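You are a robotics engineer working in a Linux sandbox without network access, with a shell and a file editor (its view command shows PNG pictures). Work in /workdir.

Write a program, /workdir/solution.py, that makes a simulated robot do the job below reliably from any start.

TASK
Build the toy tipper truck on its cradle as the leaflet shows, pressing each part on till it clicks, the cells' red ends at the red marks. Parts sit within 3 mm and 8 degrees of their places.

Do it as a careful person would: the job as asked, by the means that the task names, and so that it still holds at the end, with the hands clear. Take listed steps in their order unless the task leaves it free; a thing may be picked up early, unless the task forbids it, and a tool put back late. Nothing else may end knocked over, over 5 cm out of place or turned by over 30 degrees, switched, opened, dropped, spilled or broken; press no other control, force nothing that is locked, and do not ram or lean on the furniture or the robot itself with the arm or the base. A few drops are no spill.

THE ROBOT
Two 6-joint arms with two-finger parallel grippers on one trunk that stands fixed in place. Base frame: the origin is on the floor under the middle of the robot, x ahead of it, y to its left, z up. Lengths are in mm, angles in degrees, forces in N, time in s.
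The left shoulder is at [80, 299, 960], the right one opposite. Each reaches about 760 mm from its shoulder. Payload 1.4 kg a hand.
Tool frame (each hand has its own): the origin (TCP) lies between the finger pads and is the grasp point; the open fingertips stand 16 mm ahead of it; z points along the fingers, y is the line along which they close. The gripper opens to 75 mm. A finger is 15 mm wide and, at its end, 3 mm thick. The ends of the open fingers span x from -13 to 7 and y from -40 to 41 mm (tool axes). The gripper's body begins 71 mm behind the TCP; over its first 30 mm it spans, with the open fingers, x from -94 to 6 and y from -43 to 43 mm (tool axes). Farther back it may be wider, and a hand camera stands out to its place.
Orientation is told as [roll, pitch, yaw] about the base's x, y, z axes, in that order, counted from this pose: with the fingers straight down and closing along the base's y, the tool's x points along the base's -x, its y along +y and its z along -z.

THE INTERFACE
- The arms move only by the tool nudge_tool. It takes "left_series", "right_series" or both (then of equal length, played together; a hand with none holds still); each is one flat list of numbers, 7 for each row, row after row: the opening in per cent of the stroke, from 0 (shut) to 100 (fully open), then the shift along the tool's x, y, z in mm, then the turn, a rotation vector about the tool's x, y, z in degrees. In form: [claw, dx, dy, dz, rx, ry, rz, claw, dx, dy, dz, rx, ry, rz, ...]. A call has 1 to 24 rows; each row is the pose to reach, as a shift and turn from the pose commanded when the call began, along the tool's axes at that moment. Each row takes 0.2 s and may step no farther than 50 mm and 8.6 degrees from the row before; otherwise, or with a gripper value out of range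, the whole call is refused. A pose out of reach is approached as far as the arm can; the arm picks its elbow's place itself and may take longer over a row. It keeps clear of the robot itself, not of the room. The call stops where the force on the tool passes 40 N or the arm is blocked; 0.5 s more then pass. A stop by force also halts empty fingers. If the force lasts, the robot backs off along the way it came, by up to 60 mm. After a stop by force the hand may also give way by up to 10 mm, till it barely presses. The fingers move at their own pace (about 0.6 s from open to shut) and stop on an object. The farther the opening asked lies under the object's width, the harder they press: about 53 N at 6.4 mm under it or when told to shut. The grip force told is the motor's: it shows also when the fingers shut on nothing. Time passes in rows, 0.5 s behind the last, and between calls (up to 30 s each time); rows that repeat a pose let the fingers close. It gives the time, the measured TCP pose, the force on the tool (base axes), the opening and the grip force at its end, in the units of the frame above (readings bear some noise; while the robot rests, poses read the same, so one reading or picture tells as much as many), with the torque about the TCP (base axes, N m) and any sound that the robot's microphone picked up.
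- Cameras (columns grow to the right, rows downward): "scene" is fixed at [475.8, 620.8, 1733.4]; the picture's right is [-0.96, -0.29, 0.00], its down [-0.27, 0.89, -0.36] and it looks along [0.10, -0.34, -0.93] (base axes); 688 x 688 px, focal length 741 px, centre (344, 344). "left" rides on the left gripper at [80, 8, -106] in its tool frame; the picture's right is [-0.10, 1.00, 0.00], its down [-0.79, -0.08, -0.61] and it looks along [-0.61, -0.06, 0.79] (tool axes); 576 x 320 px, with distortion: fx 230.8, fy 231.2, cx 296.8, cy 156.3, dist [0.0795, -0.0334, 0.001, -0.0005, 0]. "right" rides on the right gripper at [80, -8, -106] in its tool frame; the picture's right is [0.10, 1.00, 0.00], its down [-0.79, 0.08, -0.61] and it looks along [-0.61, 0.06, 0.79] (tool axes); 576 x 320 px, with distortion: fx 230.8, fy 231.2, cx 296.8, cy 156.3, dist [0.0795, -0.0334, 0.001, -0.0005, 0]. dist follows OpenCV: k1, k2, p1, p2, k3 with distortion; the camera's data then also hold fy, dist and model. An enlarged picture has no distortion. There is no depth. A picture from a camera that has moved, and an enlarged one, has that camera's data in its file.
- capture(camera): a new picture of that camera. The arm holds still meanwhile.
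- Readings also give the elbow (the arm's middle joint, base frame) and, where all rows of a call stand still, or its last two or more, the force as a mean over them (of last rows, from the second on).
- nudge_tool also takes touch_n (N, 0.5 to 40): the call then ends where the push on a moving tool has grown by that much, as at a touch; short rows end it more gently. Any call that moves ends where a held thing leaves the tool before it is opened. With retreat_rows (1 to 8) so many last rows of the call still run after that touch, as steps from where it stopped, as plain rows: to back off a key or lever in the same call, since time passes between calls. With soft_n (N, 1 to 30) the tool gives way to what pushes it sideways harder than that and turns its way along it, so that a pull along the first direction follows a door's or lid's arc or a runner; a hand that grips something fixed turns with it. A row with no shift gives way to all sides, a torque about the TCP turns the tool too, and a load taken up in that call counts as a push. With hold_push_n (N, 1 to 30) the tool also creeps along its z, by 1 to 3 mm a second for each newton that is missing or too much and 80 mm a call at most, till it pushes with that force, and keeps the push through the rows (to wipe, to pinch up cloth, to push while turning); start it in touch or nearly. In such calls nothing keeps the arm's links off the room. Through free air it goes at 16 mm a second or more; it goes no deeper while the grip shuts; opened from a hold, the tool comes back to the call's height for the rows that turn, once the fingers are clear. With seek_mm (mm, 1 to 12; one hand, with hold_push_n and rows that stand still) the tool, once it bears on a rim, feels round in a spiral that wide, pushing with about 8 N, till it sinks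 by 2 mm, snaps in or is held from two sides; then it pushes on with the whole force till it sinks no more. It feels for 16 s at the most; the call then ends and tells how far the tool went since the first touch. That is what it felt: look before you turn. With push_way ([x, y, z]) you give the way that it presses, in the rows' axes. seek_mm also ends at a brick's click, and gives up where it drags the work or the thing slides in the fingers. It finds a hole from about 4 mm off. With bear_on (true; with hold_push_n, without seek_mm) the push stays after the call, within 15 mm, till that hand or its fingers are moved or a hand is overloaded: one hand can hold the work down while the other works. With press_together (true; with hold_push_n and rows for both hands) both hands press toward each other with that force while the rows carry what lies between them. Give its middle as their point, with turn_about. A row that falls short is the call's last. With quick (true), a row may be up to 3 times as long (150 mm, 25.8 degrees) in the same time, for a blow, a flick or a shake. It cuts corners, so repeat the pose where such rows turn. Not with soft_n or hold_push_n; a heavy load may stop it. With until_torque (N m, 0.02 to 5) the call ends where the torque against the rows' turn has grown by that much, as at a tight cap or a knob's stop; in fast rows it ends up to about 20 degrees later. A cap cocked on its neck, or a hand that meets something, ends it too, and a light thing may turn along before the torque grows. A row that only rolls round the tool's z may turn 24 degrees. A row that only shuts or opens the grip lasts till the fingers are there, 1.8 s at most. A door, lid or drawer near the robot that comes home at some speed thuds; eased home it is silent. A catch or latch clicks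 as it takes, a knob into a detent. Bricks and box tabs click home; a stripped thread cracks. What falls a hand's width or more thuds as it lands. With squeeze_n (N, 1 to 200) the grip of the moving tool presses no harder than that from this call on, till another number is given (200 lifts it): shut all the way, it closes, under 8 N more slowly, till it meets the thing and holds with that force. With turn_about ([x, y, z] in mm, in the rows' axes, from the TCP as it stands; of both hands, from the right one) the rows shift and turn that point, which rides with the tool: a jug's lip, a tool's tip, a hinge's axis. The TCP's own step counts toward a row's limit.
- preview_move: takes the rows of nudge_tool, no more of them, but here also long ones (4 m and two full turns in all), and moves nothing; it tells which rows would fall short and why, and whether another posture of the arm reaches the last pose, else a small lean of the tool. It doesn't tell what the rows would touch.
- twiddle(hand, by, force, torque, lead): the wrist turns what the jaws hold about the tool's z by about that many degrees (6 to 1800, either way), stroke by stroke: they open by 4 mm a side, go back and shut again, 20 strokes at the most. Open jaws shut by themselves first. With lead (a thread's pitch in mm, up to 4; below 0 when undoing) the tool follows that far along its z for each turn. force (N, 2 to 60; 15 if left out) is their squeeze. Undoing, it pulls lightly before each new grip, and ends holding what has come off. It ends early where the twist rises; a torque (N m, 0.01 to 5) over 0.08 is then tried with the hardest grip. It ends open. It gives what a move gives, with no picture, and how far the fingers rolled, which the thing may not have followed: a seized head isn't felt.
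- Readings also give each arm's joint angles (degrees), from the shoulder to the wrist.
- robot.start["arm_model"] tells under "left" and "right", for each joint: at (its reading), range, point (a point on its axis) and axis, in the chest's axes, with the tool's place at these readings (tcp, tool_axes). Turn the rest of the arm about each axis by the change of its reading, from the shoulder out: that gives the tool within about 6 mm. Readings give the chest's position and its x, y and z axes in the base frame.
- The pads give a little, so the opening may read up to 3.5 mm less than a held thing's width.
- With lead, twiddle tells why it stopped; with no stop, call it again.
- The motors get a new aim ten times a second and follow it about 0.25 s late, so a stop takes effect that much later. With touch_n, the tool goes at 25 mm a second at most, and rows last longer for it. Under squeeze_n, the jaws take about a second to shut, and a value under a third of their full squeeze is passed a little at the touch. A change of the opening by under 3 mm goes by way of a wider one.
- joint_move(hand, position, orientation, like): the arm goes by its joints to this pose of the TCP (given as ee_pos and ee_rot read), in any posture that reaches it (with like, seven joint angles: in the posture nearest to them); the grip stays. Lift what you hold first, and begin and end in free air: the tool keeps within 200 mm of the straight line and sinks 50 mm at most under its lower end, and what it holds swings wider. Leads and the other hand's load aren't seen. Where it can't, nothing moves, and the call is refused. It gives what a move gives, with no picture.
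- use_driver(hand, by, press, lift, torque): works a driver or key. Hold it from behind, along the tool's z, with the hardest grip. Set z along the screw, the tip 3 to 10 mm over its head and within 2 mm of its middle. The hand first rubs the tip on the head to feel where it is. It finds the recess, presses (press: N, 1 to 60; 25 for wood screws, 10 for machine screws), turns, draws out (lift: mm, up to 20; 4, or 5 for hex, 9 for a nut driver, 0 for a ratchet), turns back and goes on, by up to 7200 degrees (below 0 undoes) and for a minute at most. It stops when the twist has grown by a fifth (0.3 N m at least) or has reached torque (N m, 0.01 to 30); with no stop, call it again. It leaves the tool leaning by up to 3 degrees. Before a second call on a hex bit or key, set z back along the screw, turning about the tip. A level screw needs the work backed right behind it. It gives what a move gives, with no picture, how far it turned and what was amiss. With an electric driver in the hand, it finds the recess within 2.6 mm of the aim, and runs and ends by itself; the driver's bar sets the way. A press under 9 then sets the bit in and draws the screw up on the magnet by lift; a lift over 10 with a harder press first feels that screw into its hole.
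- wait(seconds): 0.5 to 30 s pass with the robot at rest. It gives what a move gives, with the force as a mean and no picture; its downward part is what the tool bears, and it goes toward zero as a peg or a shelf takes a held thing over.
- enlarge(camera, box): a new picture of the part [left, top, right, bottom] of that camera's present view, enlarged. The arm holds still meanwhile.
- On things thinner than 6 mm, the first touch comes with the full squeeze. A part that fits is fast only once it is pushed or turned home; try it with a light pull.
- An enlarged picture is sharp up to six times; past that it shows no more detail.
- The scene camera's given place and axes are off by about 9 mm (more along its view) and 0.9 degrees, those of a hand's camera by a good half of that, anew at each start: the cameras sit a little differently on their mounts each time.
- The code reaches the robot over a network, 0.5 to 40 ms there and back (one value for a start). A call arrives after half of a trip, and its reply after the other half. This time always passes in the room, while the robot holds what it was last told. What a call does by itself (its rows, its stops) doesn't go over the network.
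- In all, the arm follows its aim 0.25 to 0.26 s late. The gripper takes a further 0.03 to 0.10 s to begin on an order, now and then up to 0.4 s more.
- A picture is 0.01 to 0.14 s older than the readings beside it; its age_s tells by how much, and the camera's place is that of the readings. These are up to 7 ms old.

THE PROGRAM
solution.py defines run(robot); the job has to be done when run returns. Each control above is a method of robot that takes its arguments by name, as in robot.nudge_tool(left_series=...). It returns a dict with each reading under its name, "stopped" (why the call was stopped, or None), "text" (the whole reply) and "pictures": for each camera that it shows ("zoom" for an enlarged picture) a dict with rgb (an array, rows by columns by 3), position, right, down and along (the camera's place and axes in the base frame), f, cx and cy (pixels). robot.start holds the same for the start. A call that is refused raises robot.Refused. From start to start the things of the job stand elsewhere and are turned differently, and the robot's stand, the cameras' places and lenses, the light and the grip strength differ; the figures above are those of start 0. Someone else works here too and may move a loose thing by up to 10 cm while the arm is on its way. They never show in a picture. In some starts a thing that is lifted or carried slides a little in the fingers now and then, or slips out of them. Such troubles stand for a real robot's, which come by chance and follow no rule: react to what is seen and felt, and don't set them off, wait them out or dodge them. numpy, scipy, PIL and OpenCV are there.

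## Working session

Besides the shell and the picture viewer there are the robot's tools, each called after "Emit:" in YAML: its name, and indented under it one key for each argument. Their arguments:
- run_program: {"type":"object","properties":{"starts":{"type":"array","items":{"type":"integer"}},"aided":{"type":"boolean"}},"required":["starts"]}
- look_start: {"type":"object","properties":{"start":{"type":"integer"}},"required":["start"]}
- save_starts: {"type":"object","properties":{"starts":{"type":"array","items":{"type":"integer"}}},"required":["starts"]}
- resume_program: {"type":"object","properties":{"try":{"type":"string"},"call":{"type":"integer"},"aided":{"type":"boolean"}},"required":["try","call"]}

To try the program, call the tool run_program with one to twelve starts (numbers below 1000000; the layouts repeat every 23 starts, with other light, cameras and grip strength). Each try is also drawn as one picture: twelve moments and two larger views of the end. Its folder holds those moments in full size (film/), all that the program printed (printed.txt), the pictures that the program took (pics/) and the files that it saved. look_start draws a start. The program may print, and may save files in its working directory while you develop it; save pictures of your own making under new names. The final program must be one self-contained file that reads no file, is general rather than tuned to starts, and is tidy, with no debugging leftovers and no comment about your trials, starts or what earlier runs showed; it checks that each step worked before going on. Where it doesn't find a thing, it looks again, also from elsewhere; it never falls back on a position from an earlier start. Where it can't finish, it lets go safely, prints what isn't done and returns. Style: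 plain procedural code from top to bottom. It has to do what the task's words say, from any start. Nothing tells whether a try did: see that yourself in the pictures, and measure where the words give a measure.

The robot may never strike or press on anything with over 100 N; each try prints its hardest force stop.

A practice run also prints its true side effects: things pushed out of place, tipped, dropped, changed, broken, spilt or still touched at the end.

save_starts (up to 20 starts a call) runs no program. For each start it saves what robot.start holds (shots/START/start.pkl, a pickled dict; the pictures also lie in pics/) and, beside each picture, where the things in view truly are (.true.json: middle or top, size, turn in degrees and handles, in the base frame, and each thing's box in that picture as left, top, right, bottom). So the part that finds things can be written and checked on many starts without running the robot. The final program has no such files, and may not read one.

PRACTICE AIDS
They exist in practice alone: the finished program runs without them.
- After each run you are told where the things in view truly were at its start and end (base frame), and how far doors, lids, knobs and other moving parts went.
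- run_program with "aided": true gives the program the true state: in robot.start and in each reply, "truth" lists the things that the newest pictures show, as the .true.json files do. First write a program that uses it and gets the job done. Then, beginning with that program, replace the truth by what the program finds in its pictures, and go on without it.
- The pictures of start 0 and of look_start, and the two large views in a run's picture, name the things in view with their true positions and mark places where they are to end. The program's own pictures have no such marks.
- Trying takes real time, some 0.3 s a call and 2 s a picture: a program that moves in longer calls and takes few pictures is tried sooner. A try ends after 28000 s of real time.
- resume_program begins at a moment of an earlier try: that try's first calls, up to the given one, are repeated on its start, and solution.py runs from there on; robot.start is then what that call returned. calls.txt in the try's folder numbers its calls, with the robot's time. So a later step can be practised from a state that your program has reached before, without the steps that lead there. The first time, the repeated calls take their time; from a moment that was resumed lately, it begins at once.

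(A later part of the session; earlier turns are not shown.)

View /workdir/v/a.png

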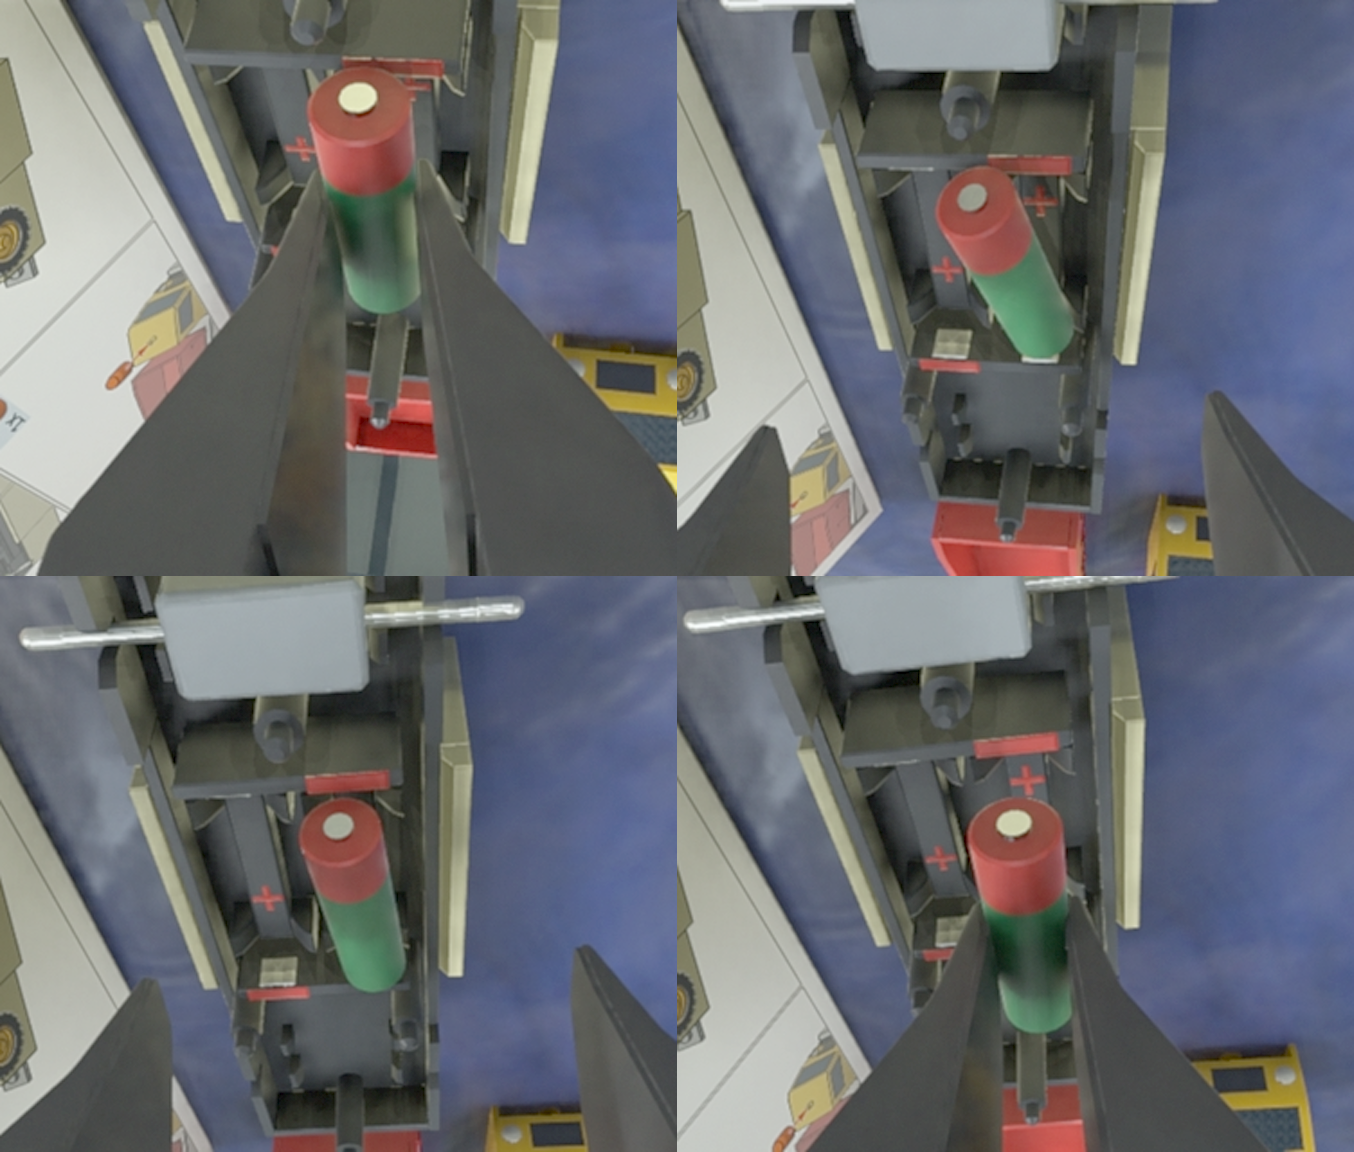

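```bash
cd /workdir && wc -l src/* dev/*.py && cat src/0_head.py src/1_shapes.py src/2_parts.py
```

```text
    70 src/0_head.py
    99 src/1_shapes.py
   112 src/2_parts.py
   232 src/3_see.py
   163 src/4_arm.py
    75 src/5_look.py
   118 src/6_plan.py
    27 dev/base0.py
    38 dev/cal0.py
    21 dev/d1.py
    36 dev/dd.py
    59 dev/e1.py
   331 dev/e1x.py
    59 dev/e2.py
    49 dev/e3.py
   272 dev/geo.py
     7 dev/h0.py
    15 dev/h1.py
    24 dev/h2.py
    54 dev/h3.py
    18 dev/h4.py
    25 dev/h5.py
    14 dev/h6.py
    30 dev/j0.py
    64 dev/j1.py
     9 dev/j2.py
    77 dev/j3.py
    37 dev/kin0.py
    10 dev/o1.py
     9 dev/o2.py
    17 dev/o3.py
    64 dev/pm.py
    10 dev/r.py
    12 dev/r1.py
    22 dev/t1.py
    58 dev/wrap.py
    16 dev/x1.py
    26 dev/x2.py
    60 dev/x3.py
  2439 total
"""Builds the toy tipper truck on its cradle with the left arm.

Lengths are in mm and angles in degrees. Places are told in the cradle's frame: the origin lies on the
table under the cradle's middle, x points to the truck's front, y to the leaflet and z up.
"""
from types import SimpleNamespace

import cv2
import numpy as np
from scipy.spatial import ConvexHull, cKDTree
from scipy.spatial.transform import Rotation

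# ---------------------------------------------------------------- poses (4 x 4 matrices)


def shift(x=0.0, y=0.0, z=0.0):
    pose = np.eye(4)
    pose[:3, 3] = x, y, z
    return pose


def turn(x=0.0, y=0.0, z=0.0):
    pose = np.eye(4)
    pose[:3, :3] = Rotation.from_euler("xyz", [x, y, z], degrees=True).as_matrix()
    return pose


def from_axes(origin, *axes):
    pose = shift(*origin)
    pose[:3, :3] = Rotation.from_matrix(np.transpose(axes)).as_matrix()
    return pose


def from_six(six):
    """Pose from a shift and a rotation vector."""
    pose = shift(*six[:3])
    pose[:3, :3] = cv2.Rodrigues(np.radians(np.array(six[3:], float)))[0]
    return pose


def to_six(pose):
    return np.concatenate([pose[..., :3, 3], Rotation.from_matrix(pose[..., :3, :3]).as_rotvec(degrees=True)], -1)


def inv(pose):
    return np.linalg.inv(pose)


def apply(pose, points):
    places = pose[:3, 3] if pose.ndim == 2 else pose[:, None, :3, 3]
    return np.asarray(points, float) @ np.swapaxes(pose[..., :3, :3], -1, -2) + places


def gap(goal, pose):
    """The shift and the turn that take a pose to a goal, along the axes that both are told in."""
    return np.concatenate([(goal - pose)[..., :3, 3], to_six(goal @ inv(pose))[..., 3:]], -1)


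def heading(pose):
    return np.degrees(np.arctan2(pose[1, 0], pose[0, 0]))


def wrap(angle, period=360):
    return (angle + period / 2) % period - period / 2


def length(vector):
    return np.linalg.norm(vector, axis=-1)


# ---------------------------------------------------------------- shapes: lists of convex solids


def box(x0, x1, y0, y1, z0, z1, bevel=0.0):
    cuts = bevel * (1 - np.eye(3)) if bevel else np.zeros((1, 3))
    return np.array([(x, y, z) for a, b, c in cuts for x in (x0 + a, x1 - a)
                     for y in (y0 + b, y1 - b) for z in (z0 + c, z1 - c)], float)


def prism(axis, a0, a1, outline):
    """An outline in the two other coordinates, drawn out along an axis."""
    return np.array([np.insert(np.array(p, float), axis, a) for a in (a0, a1) for p in outline])


def round_bar(axis, centre, *rings):
    """A solid of revolution; each ring is (place along the axis, radius)."""
    angles = np.arange(20) * np.pi / 10
    circle = np.c_[np.cos(angles), np.sin(angles)] * 1.008
    return np.vstack([np.insert(centre + r * circle, axis, a, 1) for a, r in rings])


def mirrored(*solids, by=(1, -1, 1)):
    return list(solids) + [s * by for s in solids]


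def shape(solids):
    """Edges with the normals of their two faces, and the bounding planes of each solid."""
    ends, normals, planes, first = [], [], [], 0
    for points in solids:
        hull = ConvexHull(points)
        for face, neighbours in enumerate(hull.neighbors):
            for corner, other in enumerate(neighbours):
                pair = hull.equations[[face, other], :3]
                if face < other and pair[0] @ pair[1] < 0.9999:
                    ends.append(np.delete(hull.simplices[face], corner) + first)
                    normals.append(pair)
        planes.append(np.unique(hull.equations.round(4), axis=0))
        first += len(points)
    return SimpleNamespace(solids=solids, corners=np.vstack(solids), ends=np.array(ends),
                           normals=np.array(normals), planes=planes)


def skin(solids, spacing):
    """Points about that far apart on the surfaces of solids."""
    points = []
    for solid in solids:
        for corners in solid[ConvexHull(solid).simplices]:
            steps = int(1.5 * length(corners - np.roll(corners, 1, 0)).max() / spacing) + 1
            a, b = np.triu_indices(steps + 1)
            points.append(np.c_[a, b - a, steps - b] @ corners / steps)
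    points = np.vstack(list(solids) + points)
    return points[np.unique((points // spacing).astype(int), axis=0, return_index=True)[1]]


def distance(points, form, most):
    """How far points lie outside a shape (below 0: inside), told up to a greatest distance."""
    result = np.full(points.shape[:-1], float(most))
    near = ((points > form.corners.min(0) - most) & (points < form.corners.max(0) + most)).all(-1)
    points, least = points[near], result[near]
    for solid, planes in zip(form.solids, form.planes):
        outside = length(np.maximum(solid.min(0) - points, points - solid.max(0)).clip(0))
        some = np.flatnonzero(outside <= least.clip(0))
        apart = (points[some] @ planes[:, :3].T + planes[:, 3]).max(1)
        least[some] = np.minimum(least[some], np.where(apart > 0, np.maximum(apart, outside[some]), apart))
    result[near] = least
    return result


def edge_points(form, eye, spacing):
    """Points on the creases and outlines that face the eye, and the directions of their edges."""
    a, b = form.corners[form.ends.T]
    front = np.einsum("eki,ei->ek", form.normals, eye - a) > 0
    crease = np.einsum("ei,ei->e", form.normals[:, 0], form.normals[:, 1]) < 0.9
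    shown = np.flatnonzero((front[:, 0] != front[:, 1]) | (crease & front[:, 0]))
    span = length(np.cross(b - a, eye - a)) / length(eye - (a + b) / 2) ** 2
    count = np.minimum(span[shown] / spacing + shown * 0.618 % 1, 200).astype(int)
    edges = np.repeat(shown, count)
    order = np.arange(len(edges)) - np.repeat(np.cumsum(count) - count, count)
    along = (b - a)[edges]
    return a[edges] + along * ((order + 0.5) / np.repeat(count, count))[:, None], along / length(along)[:, None]


def hidden(points, eye, form):
    """Which points a shape hides from the eye, all in the shape's frame."""
    result = np.zeros(len(points), bool)
    rays = eye - points
    for solid, planes in zip(form.solids, form.planes):
        middle = solid.mean(0)
        near = length(np.cross(rays, middle - points)) < length(solid - middle).max() * length(rays)
        near = np.flatnonzero(near & ~result)
        depth = points[near] @ planes[:, :3].T + planes[:, 3] + 0.08
        rate = rays[near] @ planes[:, :3].T
        cross = -depth / np.where(abs(rate) < 1e-9, 1e-9, rate)
        enter = np.where(rate <= -1e-9, cross, 0).max(1, initial=0)
        leave = np.where(rate > -1e-9, cross, 1).min(1, initial=1)
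        result[near] = enter < leave
    return result


# ---------------------------------------------------------------- the things of the job


def cradle_solids():
    end_lip = prism(1, -20.2, 20.2, [(90.6, 40), (90.6, 43), (92.6, 46), (97, 46), (97, 40)])
    side_lip = prism(0, -30, 30, [(27.2, 40), (27.2, 43.3), (29.2, 46.3), (33, 46.3), (33, 40)])
    block = box(-97.3, 97.3, -25.9, 25.9, -2, 40.2, 1.5)
    block[:, 2] = block[:, 2].clip(0)
    return ([block] + mirrored(end_lip, box(97.3, 118.8, -12, 12, 0, 2.5), by=(-1, 1, 1))
            + mirrored(side_lip, box(-30, 30, 25, 33, 0, 40)))


def chassis_solids():
    def wall(x0, x1, lead0, lead1):
        return prism(1, 22.6, 25.6, [(x0, 3), (x0, 17.4 - 1.8 * lead0), (x0 + lead0, 17.5),
                                     (x1 - lead1, 17.5), (x1, 17.4 - 1.8 * lead1), (x1, 3)])

    def post(x, y, top):
        return [round_bar(2, (x, y), (3, 3.5), (top, 3.5)), round_bar(2, (x, y), (top, 2), (top + 3, 2), (top + 4, 1))]

    solids = [box(-90, 90, -25.6, 25.6, 0, 3), box(90, 96, -29.5, 29.5, 8, 16, 1)]
    solids += mirrored(box(87, 90, -22.6, 22.6, 3, 17.5), by=(-1, 1, 1))
    solids += mirrored(wall(-90, -64, 0, 2.5), wall(-60, -44, 2.5, 0), wall(42, 58, 0, 2.5), wall(62, 90, 2.5, 0),
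                       box(-44, 42, 22.6, 25.6, 3, 11.3), box(-64, -60, 22.6, 25.6, 3, 7.8),
                       box(58, 62, 22.6, 25.6, 3, 7.8), box(-10, 31, 7.3, 13.9, 3, 11), *post(-23.6, 19, 30))
    solids += post(-82.3, 0, 30) + post(46, 0, 19) + post(80, 0, 19)
    return solids + [box(-18.5, -15.5, -21, 21, 3, 20.6), box(36.5, 39.5, -21, 21, 3, 20.6)]


def axle_solids():
    return [box(-8, 8, -15, 15, 0, 14, 1), round_bar(1, (0, 7), (-40, 1.5), (40, 1.5))]


def gearbox_solids():
    motor = round_bar(0, (0, 13.5), (10, 9.5), (34.6, 9.5))
    motor[:, 2] = motor[:, 2].clip(6.5, 20.5)
    return [box(-12.8, 10.2, -13, 13, 0, 23, 1.2), box(10.2, 24, -11.7, 11.7, 0, 3.3), motor,
            round_bar(1, (0, 7), (-13.4, 4), (13.4, 4)), round_bar(1, (0, 7), (-40, 1.5), (40, 1.5))]


def cell_solids():
    return [round_bar(0, (0, 0), (-24.4, 7), (12.7, 7)), round_bar(0, (0, 0), (12.7, 7), (24.4, 7))]


def cover_solids():
    return [box(-28.8, 28.8, -26.8, 26.8, 18.3, 20.3)] + mirrored(box(-28.8, 28.8, 23.5, 26.8, 4.5, 18.3))


def wheel_solids():
    return [round_bar(1, (0, 0), (-7.85, 21.8), (7.85, 21.8)), round_bar(1, (0, 0), (-7.95, 13), (7.95, 13))]


def cab_solids():
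    body = prism(1, -26, 26, [(-24, 6.4), (-24, 50.4), (15.5, 50.4), (23, 25.5), (23, 6.4)])
    window = prism(1, 26, 26.2, [(-17, 29.6), (-17, 45.4), (11.8, 45.4), (17, 29.6)])
    peg = round_bar(2, (-5, 0), (50.4, 2.3), (54.5, 2.3), (55.5, 1.3))
    return [body, peg] + mirrored(window, box(-24, 23, 23.2, 26, 0, 6.4))


def bed_solids():
    side = prism(1, 26, 29, [(-61, 9.2), (-61, 25.8), (42, 41.8), (61, 41.8), (61, 9.2)])
    return [box(-61, 61, -29, 29, 7, 9.2), box(58, 61, -26, 26, 9.2, 41.8),
            box(-61, -58, -26, 26, 9.2, 25.8)] + mirrored(side)


def beacon_solids():
    return [round_bar(2, (0, 0), (0, 8), (11.3, 8), (16.2, 6.5))]


def finger_solids(width):
    tip = [(6.5, -0.1, 16), (6.5, 2.9, 16), (-6.5, -0.1, 14.5), (-6.5, 2.4, 14.5)]
    knee = [(6.9, 0.8, -11.3), (6.9, 7.45, -11.3), (-29.1, 0.8, -11.3), (-29.1, 3.8, -11.3)]
    root = [(7, 3.15, -49.2), (7, 23.25, -49.2), (-62.3, 3.15, -49.2), (-62.3, 6.2, -49.2)]
    return mirrored(*(np.array(ring) + [0, width / 2, 0] for ring in (tip + knee, knee + root)))


def carriage_solids(width):
    return mirrored(box(-65, 7.5, width / 2 + 2, width / 2 + 27, -70, -49))


def kind(solids, spots, rest=0.0, period=360):
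    """spots: coloured points seen from above, the first one over the origin. rest: the origin's height
    as the thing lies ready. period: the turn about z after which it looks the same."""
    form = shape(solids)
    return SimpleNamespace(form=form, skin=skin(solids, 5), spots=spots, rest=rest, period=period,
                           low=form.corners.min(0), high=form.corners.max(0))


def patch(colour, xs, ys, z):
    return [(colour, (x, y, z)) for x in xs for y in ys]


KINDS = dict(
    cradle=kind(cradle_solids(), patch("cream", (0, -85, 85), (0, -18, 18), 40), period=180),
    chassis=kind(chassis_solids(), patch("black", (0, -78, -45, 70), (0, -16, 16), 10)
                 + patch("light", (93,), (-22, -8, 8, 22), 16)),
    axle=kind(axle_solids(), patch("light", (0, -4, 4), (0, -10, 10), 14), period=180),
    gearbox=kind(gearbox_solids(), patch("black", (0, -7), (0, -7, 7), 23) + patch("light", (16, 22), (-2, 2), 20)),
    cell=kind(cell_solids(), patch("green", (0, -10, -18), (0,), 4) + patch("red", (17, 20), (0,), 4), rest=12.5),
    cover=kind(cover_solids(), patch("white", (0, -23, 23), (0, -21, 21), 20), period=180),
    wheel=kind(wheel_solids(), patch("black", (0,), (0, -3, 3), 21) + patch("black", (-14, 14), (-3, 3), 16),
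               rest=27.5, period=180),
    cab=kind(cab_solids(), patch("yellow", (0, -18, 10), (0, -20, 20), 50) + patch("black", (18,), (-12, 0, 12), 40)),
    bed=kind(bed_solids(), patch("red", (0, -50, 50), (0, -20, 20), 22)),
    beacon=kind(beacon_solids(), patch("orange", (0, -4, 4), (0, -4, 4), 12), period=1),
)

# Ranges of hue, saturation and value.
COLOURS = dict(cream=(25, 95, 0.1, 0.6, 0.4, 1), yellow=(32, 62, 0.55, 1, 0.3, 1), orange=(8, 38, 0.5, 1, 0.35, 1),
               red=(-25, 14, 0.4, 1, 0.2, 1), green=(95, 175, 0.25, 1, 0.12, 1), white=(-60, 300, 0, 0.25, 0.55, 1),
               light=(-60, 300, 0, 0.35, 0.3, 1), black=(-60, 300, 0, 0.5, 0, 0.3))
```

```bash
cd /workdir && cat src/3_see.py src/4_arm.py
```

```text
# ---------------------------------------------------------------- fitting shapes to pictures

BINS = 12


def find_edges(rgb):
    """Sub-pixel edge points of a picture, the angles of their normals and their strengths."""
    image = cv2.GaussianBlur(rgb.astype(np.float32), (0, 0), 1.0)
    gx, gy = (cv2.Sobel(image, -1, dx, 1 - dx) / 8 for dx in (1, 0))
    xx, xy, yy = (cv2.GaussianBlur(m.mean(2), (0, 0), 0.6) for m in (gx * gx, gx * gy, gy * gy))
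    angle = np.arctan2(2 * xy, xx - yy) / 2
    strength = np.sqrt(np.hypot(xx - yy, 2 * xy))
    floor = np.maximum(2.2 * np.percentile(strength, 40), 0.5 + 0.007 * image.mean(2))
    rows, cols = np.indices(strength.shape, np.float32)
    nx, ny = np.cos(angle), np.sin(angle)
    ahead, behind = (cv2.remap(strength, cols + s * nx, rows + s * ny, cv2.INTER_LINEAR) for s in (1, -1))
    ridge = (strength > floor) & (strength > ahead) & (strength >= behind)
    ridge[:2] = ridge[-2:] = ridge[:, :2] = ridge[:, -2:] = False
    off = (ahead - behind)[ridge] / (2 * (2 * strength - ahead - behind)[ridge])
    places = np.c_[cols[ridge] + off * nx[ridge], rows[ridge] + off * ny[ridge]] + 0.5
    return places, angle[ridge], (strength / floor)[ridge]


def edge_keys(pixels, angles):
    return np.c_[pixels, 4 * np.cos(2 * angles), 4 * np.sin(2 * angles)]


def make_view(picture):
    places, angles, strengths = find_edges(picture["rgb"])
    return SimpleNamespace(rgb=picture["rgb"], size=np.array(picture["rgb"].shape[1::-1]), f=picture["f"],
                           centre=np.array([picture["cx"], picture["cy"]]),
                           pose=from_axes(*(picture[k] for k in ("position", "right", "down", "along"))),
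                           places=places, angles=angles, strengths=strengths,
                           tree=cKDTree(edge_keys(places, angles)), blockers=[], maps={})


def project(view, points):
    local = apply(inv(view.pose), points)
    return view.centre + view.f * local[..., :2] / np.maximum(local[..., 2:], 1)


def cells_of(view, pixels):
    """Rows and columns of pixels; those outside the picture fall on its rim."""
    return tuple(pixels[..., k].clip(0, view.size[k] - 1).astype(int) for k in (1, 0))


def colour_map(view, colour):
    if colour not in view.maps:
        hsv = cv2.cvtColor(cv2.GaussianBlur(view.rgb.astype(np.float32) / 255, (0, 0), 0.8), cv2.COLOR_RGB2HSV)
        hsv[..., 0] = (hsv[..., 0] + 60) % 360 - 60
        mask = ((hsv >= COLOURS[colour][::2]) & (hsv <= np.add(COLOURS[colour][1::2], 0.001))).all(2)
        mask[[0, -1]] = mask[:, [0, -1]] = False
        view.maps[colour] = mask
    return view.maps[colour]


def edge_map(view, width):
    """For each direction, how much nearer each pixel is to such an edge than its surroundings are."""
    if width not in view.maps:
        layers = []
        for k in range(BINS):
            near = abs(wrap(view.angles - k * np.pi / BINS, np.pi)) < 0.27
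            layer = 0
            for least in (1, 3):
                free = np.ones(view.rgb.shape[:2], np.uint8)
                free[cells_of(view, view.places[near & (view.strengths > least)])] = 0
                distance = np.minimum(cv2.distanceTransform(free, cv2.DIST_L2, 3), 10 * width)
                layer = layer + np.exp(-0.5 * (distance / width) ** 2) / 2
            layer -= 0.7 * cv2.blur(layer, (int(8 * width) + 9,) * 2)
            layer[[0, -1]] = layer[:, [0, -1]] = 0
            layers.append(layer)
        view.maps[width] = np.array(layers)
    return view.maps[width]


def in_sight(view, points, blockers):
    """The numbers of the points that lie in the picture and behind none of the blockers."""
    pixels = project(view, points)
    keep = np.flatnonzero(((pixels > 3) & (pixels < view.size - 3)).all(1))
    for form, place in blockers:
        keep = keep[~hidden(apply(inv(place), points[keep]), apply(inv(place), view.pose[:3, 3]), form)]
    return keep


def visible_edges(form, pose, view):
    """Points about 4 pixels apart on the edges that a view shows, and their directions (shape's frame)."""
    points, along = edge_points(form, apply(inv(pose), view.pose[:3, 3]), 4 / view.f)
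    keep = in_sight(view, apply(pose, points), view.blockers + [(form, pose)])
    return points[keep], along[keep]


def image_edges(view, points, along):
    """Pixels of edge points and the angles of their edges' normals in the picture."""
    pixels = project(view, points)
    tangent = project(view, points + 0.1 * along) - pixels
    return pixels, np.arctan2(tangent[..., 0], -tangent[..., 1])


def match_edges(view, pixels, angles):
    """For each edge point: its normal, the miss along it to the nearest like edge of the picture, and how
    far off that edge is. An edge of the picture counts only for the nearest of two that run side by side."""
    normals = np.c_[np.cos(angles), np.sin(angles)]
    keys = edge_keys(pixels, angles)
    apart, index = view.tree.query(keys)
    miss = ((view.places[index] - pixels) * normals).sum(1)
    hits = pixels + normals * miss[:, None]
    rivals = cKDTree(keys).query(edge_keys(hits, angles), k=4)[1].clip(0, len(keys) - 1)
    offset = hits[:, None] - pixels[rivals]
    across = abs((offset * normals[rivals]).sum(2))
    beside = (length(offset) ** 2 - across ** 2 < 7) & (abs(np.cos(angles[rivals] - angles[:, None])) > 0.95)
    taken = (beside & (across + 0.3 < abs(miss)[:, None])).any(1)
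    return normals, miss, np.where(taken, 99, apart)


def pixel_rates(view, place, state, points):
    pixels = project(view, apply(place(state), points))
    return np.stack([(project(view, apply(place(state + 0.01 * e), points)) - pixels) / 0.01
                     for e in np.eye(len(state))], -1)


def direction_bins(angles):
    return np.rint(angles * BINS / np.pi).astype(int) % BINS


def search(place, count, sights):
    """The best states of a swarm that narrows down on maps of the pictures' edges."""
    rng, start, seen = np.random.default_rng(0), np.zeros(count), []
    pose = place(start)
    for form, view in sights:
        points, along = visible_edges(form, pose, view)
        some = rng.permutation(len(points))[:350]
        pixels, angles = image_edges(view, apply(pose, points[some]), along[some] @ pose[:3, :3].T)
        seen.append((view, pixels, pixel_rates(view, place, start, points[some]), direction_bins(angles)))
    rates = np.vstack([s[2] for s in seen]).reshape(-1, count)
    if len(rates) < 20:
        return []
    sensitivity = rates.T @ rates / len(rates)
    swarm = rng.normal(size=(3000, count)) * 1.2
    for width in [w for w in (8, 5, 3) if w ** 2 < np.trace(sensitivity)] + [2, 1.3]:
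        score = -1.5 * (swarm ** 2).sum(1)
        for view, pixels, rate, bins in seen:
            moved = pixels + (swarm @ rate.reshape(-1, count).T).reshape(len(swarm), -1, 2)
            score += edge_map(view, width)[(bins, *cells_of(view, moved))].sum(1)
        best = swarm[np.argsort(-score)[:100]]
        spread = np.linalg.cholesky(np.linalg.inv(sensitivity / (0.5 * width) ** 2 + 4 * np.eye(count)))
        swarm = np.vstack([best, np.repeat(best, 12, 0) + rng.normal(size=(1200, count)) @ spread.T])
    chosen = []
    for state in best:
        if all((state - other) @ sensitivity @ (state - other) > 4 for other in chosen):
            chosen.append(state)
    return chosen[:3]


def refine(place, state, sights):
    """Least squares on the distances to the pictures' edges."""
    for widths in ((2.5, 2, 1.5, 1.2), (1.2, 1, 0.8, 0.8, 0.8)):
        seen = [(view, *visible_edges(form, place(state), view)) for form, view in sights]
        for width in widths:
            information, pull, found, pose = np.eye(len(state)), -state, np.zeros(0), place(state)
            for view, points, along in (s for s in seen if len(s[1]) > 4):
                pixels, angles = image_edges(view, apply(pose, points), along @ pose[:3, :3].T)
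                normals, miss, apart = match_edges(view, pixels, angles)
                rates = np.einsum("ni,nik->nk", normals, pixel_rates(view, place, state, points))
                scale = view.f / length(apply(pose, points) - view.pose[:3, 3])
                width_here = width * np.maximum(1, 0.4 * scale)
                fits = (apart < 2 + 2 * width_here) / (1 + (miss / width_here) ** 2) ** 2
                weight = fits / (0.6 + (0.6 * scale) ** 2)
                information += (rates.T * weight) @ rates
                pull = pull + rates.T @ (weight * miss)
                found = np.r_[found, fits * (apart < 2 + width_here)]
            state = state + np.linalg.solve(information, pull)
    return SimpleNamespace(pose=place(state), state=state, information=information, count=len(found),
                           share=(found.sum() - 0.5 * state @ state) / max(len(found), 30))


def fit(sights, pose, spread, pivot=None):
    """Fit one pose to pairs of a shape and a view. spread: how far it may be off along and about the pivot's axes,
    as six figures or as the columns of a matrix. The result's share tells how much of its edges is there."""
    pivot = pose if pivot is None else pivot
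    axes = spread if np.ndim(spread) == 2 else np.diag(spread)[:, np.array(spread) > 0]
    rest = inv(pivot) @ pose

    def place(state):
        return pivot @ from_six(axes @ state) @ rest

    starts = [np.zeros(axes.shape[1])] + search(place, axes.shape[1], sights)
    return max((refine(place, state, sights) for state in starts), key=lambda result: result.share)


def colour_share(view, name, pose):
    """How many of a thing's coloured spots show, less how much of its main colour lies all round it."""
    colours, points = zip(*KINDS[name].spots)
    pixels = project(view, apply(pose, points))
    shown = [colour_map(view, colours[k])[cells_of(view, pixels[k])]
             for k in in_sight(view, apply(pose, points), view.blockers)]
    outline = cv2.convexHull(project(view, apply(pose, KINDS[name].form.corners)).astype(np.float32))[:, 0]
    outward = outline - outline.mean(0)
    around = outline + outward / length(outward)[:, None] * 5 * view.f / length((pose - view.pose)[:3, 3])
    return np.sum(shown) / max(len(shown), 1) - 0.7 * colour_map(view, colours[0])[cells_of(view, around)].mean()


def detect(view, name, places, count=1):
    """The likeliest poses of a kind of thing that rests on the table near any of these places, with scores."""
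    thing = KINDS[name]
    colours, spots = zip(*thing.spots)
    places = places + [0, 0, thing.rest]
    places = places[colour_map(view, colours[0])[cells_of(view, project(view, places + spots[0]))]]
    above = np.array([0.01, 0.01, 2000.0])
    points, along = edge_points(thing.form, above, 0.0005)
    some = np.random.default_rng(0).permutation(np.flatnonzero(~hidden(points, above, thing.form)))[:90]
    rated = []
    for angle in np.arange(0, thing.period, 7.5):
        turned = turn(z=angle)
        shown = np.mean([colour_map(view, colour)[cells_of(view, project(view, places + spot))]
                         for colour, spot in zip(colours, apply(turned, spots))], 0)
        likely = shown > 0.62
        pixels, angles = image_edges(view, places[likely, None] + apply(turned, points[some]), apply(turned, along[some]))
        score = edge_map(view, 2)[(direction_bins(angles), *cells_of(view, pixels))].mean(1) + 0.5 * shown[likely]
        rated.append(np.c_[score, places[likely], np.full(len(score), angle)])
    rated, results = np.vstack(rated), []
    while len(rated) and len(results) < 5 + 2 * count:
        best = rated[rated[:, 0].argmax()]
        rated = rated[(length(rated[:, 1:3] - best[1:3]) > 14) | (abs(wrap(rated[:, 4] - best[4], thing.period)) > 50)]
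        result = fit([(thing.form, view)], shift(*best[1:4]) @ turn(z=best[4]), (3, 3, 0, 0, 0, 5 * (thing.period > 1)))
        results.append((result.share + colour_share(view, name, result.pose), result.pose))
    chosen = []
    for score, pose in sorted(results, key=lambda result: -result[0]):
        if all(length((pose - other)[:2, 3]) > 13 for _, other in chosen):
            chosen.append((score, pose))
    return chosen


# ---------------------------------------------------------------- the arm

JOINTS = [0, 1, 3, 4, 5, 6]
STIFFNESS = np.array([80, 80, 80, 10, 10, 10])  # N m for each radian
SLIDING = np.array([0.2, 0.95, 0.7, 0.55, 0.33, 0.3])  # how far friction holds a moving joint behind its command
STICKING = np.array([0.3, 1.2, 1.25, 0.9, 0.5, 0.45])  # and a resting one
STROKE = 75


def make_arm(start, side):
    model = start["arm_model"][side]
    chest = np.subtract(start[side + "_ee_pos"], model["tcp"])
    points, axes = np.array(model["point"])[JOINTS] + chest, np.array(model["axis"])[JOINTS]
    axes /= length(axes)[:, None]
    twists = np.zeros((6, 4, 4))
    twists[:, :3, :3], twists[:, :3, 3] = np.cross(np.eye(3), axes[:, None]), np.cross(points, axes)
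    return SimpleNamespace(points=points, axes=axes, twists=twists, at=np.array(model["at"])[JOINTS],
                           limits=np.array(model["range"])[JOINTS].T,
                           tool=from_axes(model["tcp"] + chest, *model["tool_axes"]))


def forward(arm, joints):
    """Tool poses in the base frame for joint angles, and how the tool shifts and turns with each joint."""
    angles = np.radians(joints - arm.at)[..., None, None]
    links = np.eye(4) + np.sin(angles) * arm.twists + (1 - np.cos(angles)) * (arm.twists @ arm.twists)
    for k in range(1, 6):
        links[..., k, :, :] = links[..., k - 1, :, :] @ links[..., k, :, :]
    poses = links[..., 5, :, :] @ arm.tool
    axes, points = ((links[..., :3, :3] @ v[..., None])[..., 0] for v in (arm.axes, arm.points))
    levers = poses[..., None, :3, 3] - points - links[..., :3, 3]
    return poses, np.swapaxes(np.concatenate([np.radians(np.cross(axes, levers)), axes], -1), -1, -2)


def solve(arm, goals, joints):
    """Joint angles for tool poses in the base frame, and how far they keep from the joints' ends."""
    weights = np.array([1, 1, 1, 3, 3, 3])
    joints = np.broadcast_to(joints, goals.shape[:-2] + (6,))
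    for _ in range(22):
        poses, rates = forward(arm, joints)
        miss, rates = gap(goals, poses) * weights, rates * weights[:, None]
        if length(miss).max() < 0.01:
            break
        across = np.swapaxes(rates, -1, -2)
        step = np.linalg.solve(across @ rates + 0.02 * np.eye(6), across @ miss[..., None])[..., 0]
        joints = joints + step * np.minimum(1, 30 / abs(step).max(-1, keepdims=True).clip(1e-9))
        joints[..., 2], joints[..., 5] = joints[..., 2].clip(18), wrap(joints[..., 5])
    room = np.minimum(joints - arm.limits[0] - [0, 0, 20, 0, 8, 0], arm.limits[1] - [0, 0, 0, 0, 8, 0] - joints)
    return joints, np.where(length(miss) < 0.1, room.min(-1), -99)


def tool_pose(job, joints=None, errors=None):
    """Where the tool truly is. errors: of the six joint readings, of the base's pose and of the tool's."""
    errors = job.errors if errors is None else errors
    read = forward(job.arm, (job.joints if joints is None else joints) + errors[:6])[0]
    return from_six(errors[6:12]) @ job.base @ read @ from_six(errors[12:])


def reach(job, goals, near=None):
    """The joint readings at which the tool truly has these poses, and the room left in the joints."""
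    goals = inv(from_six(job.errors[6:12]) @ job.base) @ goals @ inv(from_six(job.errors[12:]))
    if near is None:
        near = np.tile([0.0, 40, 70, 40, 90, 0], goals.shape[:-2] + (1,))
        outward = goals[..., :3, 3] - 150 * goals[..., :3, 2] - job.arm.points[0]
        near[..., 0] = -np.degrees(np.arctan2(outward[..., 1], outward[..., 0]))
    joints, room = solve(job.arm, goals, near)
    return joints - job.errors[:6], room


def take_readings(job, reply):
    read = shift(*reply["left_ee_pos"]) @ turn(*reply["left_ee_rot"]) @ turn(y=180)
    joints = np.array(reply["left_joint angles"])[JOINTS]
    job.joints = solve(job.arm, read, joints)[0] if abs(joints[2] - 14) > 8 else joints
    job.width, job.reply = reply["left_width"], reply
    job.force = job.base[:3, :3] @ reply.get("left_mean force", reply["left_wrist_force"])


def send(job, commands, **options):
    """Play joint commands as rows, with more rows put in where the steps are long."""
    rows = []
    for last, command in zip([job.command] + list(commands), commands):
        step = to_six(inv(forward(job.arm, last)[0]) @ forward(job.arm, command)[0])
        count = int(max(length(step[:3]) / 35, length(step[3:]) / 6.5, abs(command - last).max() / 6)) + 1
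        rows += list(np.linspace(last, command, count + 1)[1:].clip(job.arm.limits[0] + 1, job.arm.limits[1] - 1))
    job.heard = ""
    for first in range(0, len(rows), 20):
        part = np.array(rows[first:first + 20])
        steps = to_six(inv(forward(job.arm, job.command)[0]) @ forward(job.arm, part)[0])
        series = np.c_[np.full(len(part), np.clip(100 * job.opening / STROKE, 0, 100)), steps]
        take_readings(job, job.robot.nudge_tool(left_series=series.ravel().tolist(), **options))
        job.heard += job.reply["text"]
        job.command = job.joints if job.reply["stopped"] else part[-1]
        if job.reply["stopped"]:
            return False
    return True


def jump(job, joints):
    """Go to joint angles through free air. Afterwards the commanded pose is known exactly."""
    pose = forward(job.arm, joints)[0] @ turn(y=180)
    angles = Rotation.from_matrix(pose[:3, :3]).as_euler("xyz", degrees=True)
    take_readings(job, job.robot.joint_move(hand="left", position=pose[:3, 3].tolist(), orientation=angles.tolist(),
                                            like=np.insert(joints, 2, 0).tolist()))
    job.command = joints


def leads(job, path):
    """How far the commands must run ahead of a path for the joints to follow it in spite of friction."""
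    lead, result = (job.command - job.joints).clip(-STICKING, STICKING), []
    turned = job.joints
    for joints in path:
        moving = abs(joints - turned) > 0.04
        lead = np.where(moving, np.sign(joints - turned) * SLIDING, lead)
        turned = np.where(moving, joints, turned)
        result.append(lead)
    return np.array(result)


def follow(job, path, **options):
    return send(job, path + leads(job, path), **options)


def line(job, start, goal, near, step):
    """Joint angles along the straight way from one tool pose to another."""
    way = to_six(inv(start) @ goal)
    count = int(max(length(way[:3]), 4 * length(way[3:])) / step) + 1
    return reach(job, np.array([start @ from_six(way * (k + 1) / count) for k in range(count)]), near)


def glide(job, goal, step=12, **options):
    path, room = line(job, tool_pose(job), goal, job.joints, step)
    return room.min() > -8 and follow(job, path, **options)


def settle(job, goal, way, across, along):
    """Come to a pose along a way, anew and with a corrected lead till it is met that well across and along it.
    Gives the lead of the commands over the joints."""
    path = line(job, shift(*-26 * way) @ goal, goal, job.joints, 7)[0]
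    moving = abs(path[-1] - path[0]) > 1.5 * SLIDING
    lead = 0.7 * SLIDING * np.sign(path[-1] - path[0])
    for gain in (0.7, 0.5, 0.4, 0.3, 0.3, 0.3, 0.3, 0.3):
        miss = path[-1] - job.joints
        resting = np.where(abs(miss) > 0.2 * SLIDING, np.sign(miss) * SLIDING, (job.command - job.joints).clip(-SLIDING, SLIDING))
        lead = np.where(moving, lead, resting)
        send(job, np.vstack([path[0], path]) + lead)
        miss = gap(goal, tool_pose(job))[:3]
        if length(np.cross(miss, way)) < across and abs(miss @ way) < along:
            break
        lead = lead + gain * (path[-1] - job.joints)
        across, along = across * 1.1, along * 1.1
    return lead


def jaws(job, opening, **options):
    job.opening = opening
    return send(job, [job.command], **options)


def push_lead(job, joints, force):
    """How far the commands must run ahead of the soft joints for the tool to push with a force."""
    rates = np.degrees(forward(job.arm, joints)[1][:3]) / 1000
    return np.degrees(rates.T @ job.base[:3, :3].T @ force / STIFFNESS)
```

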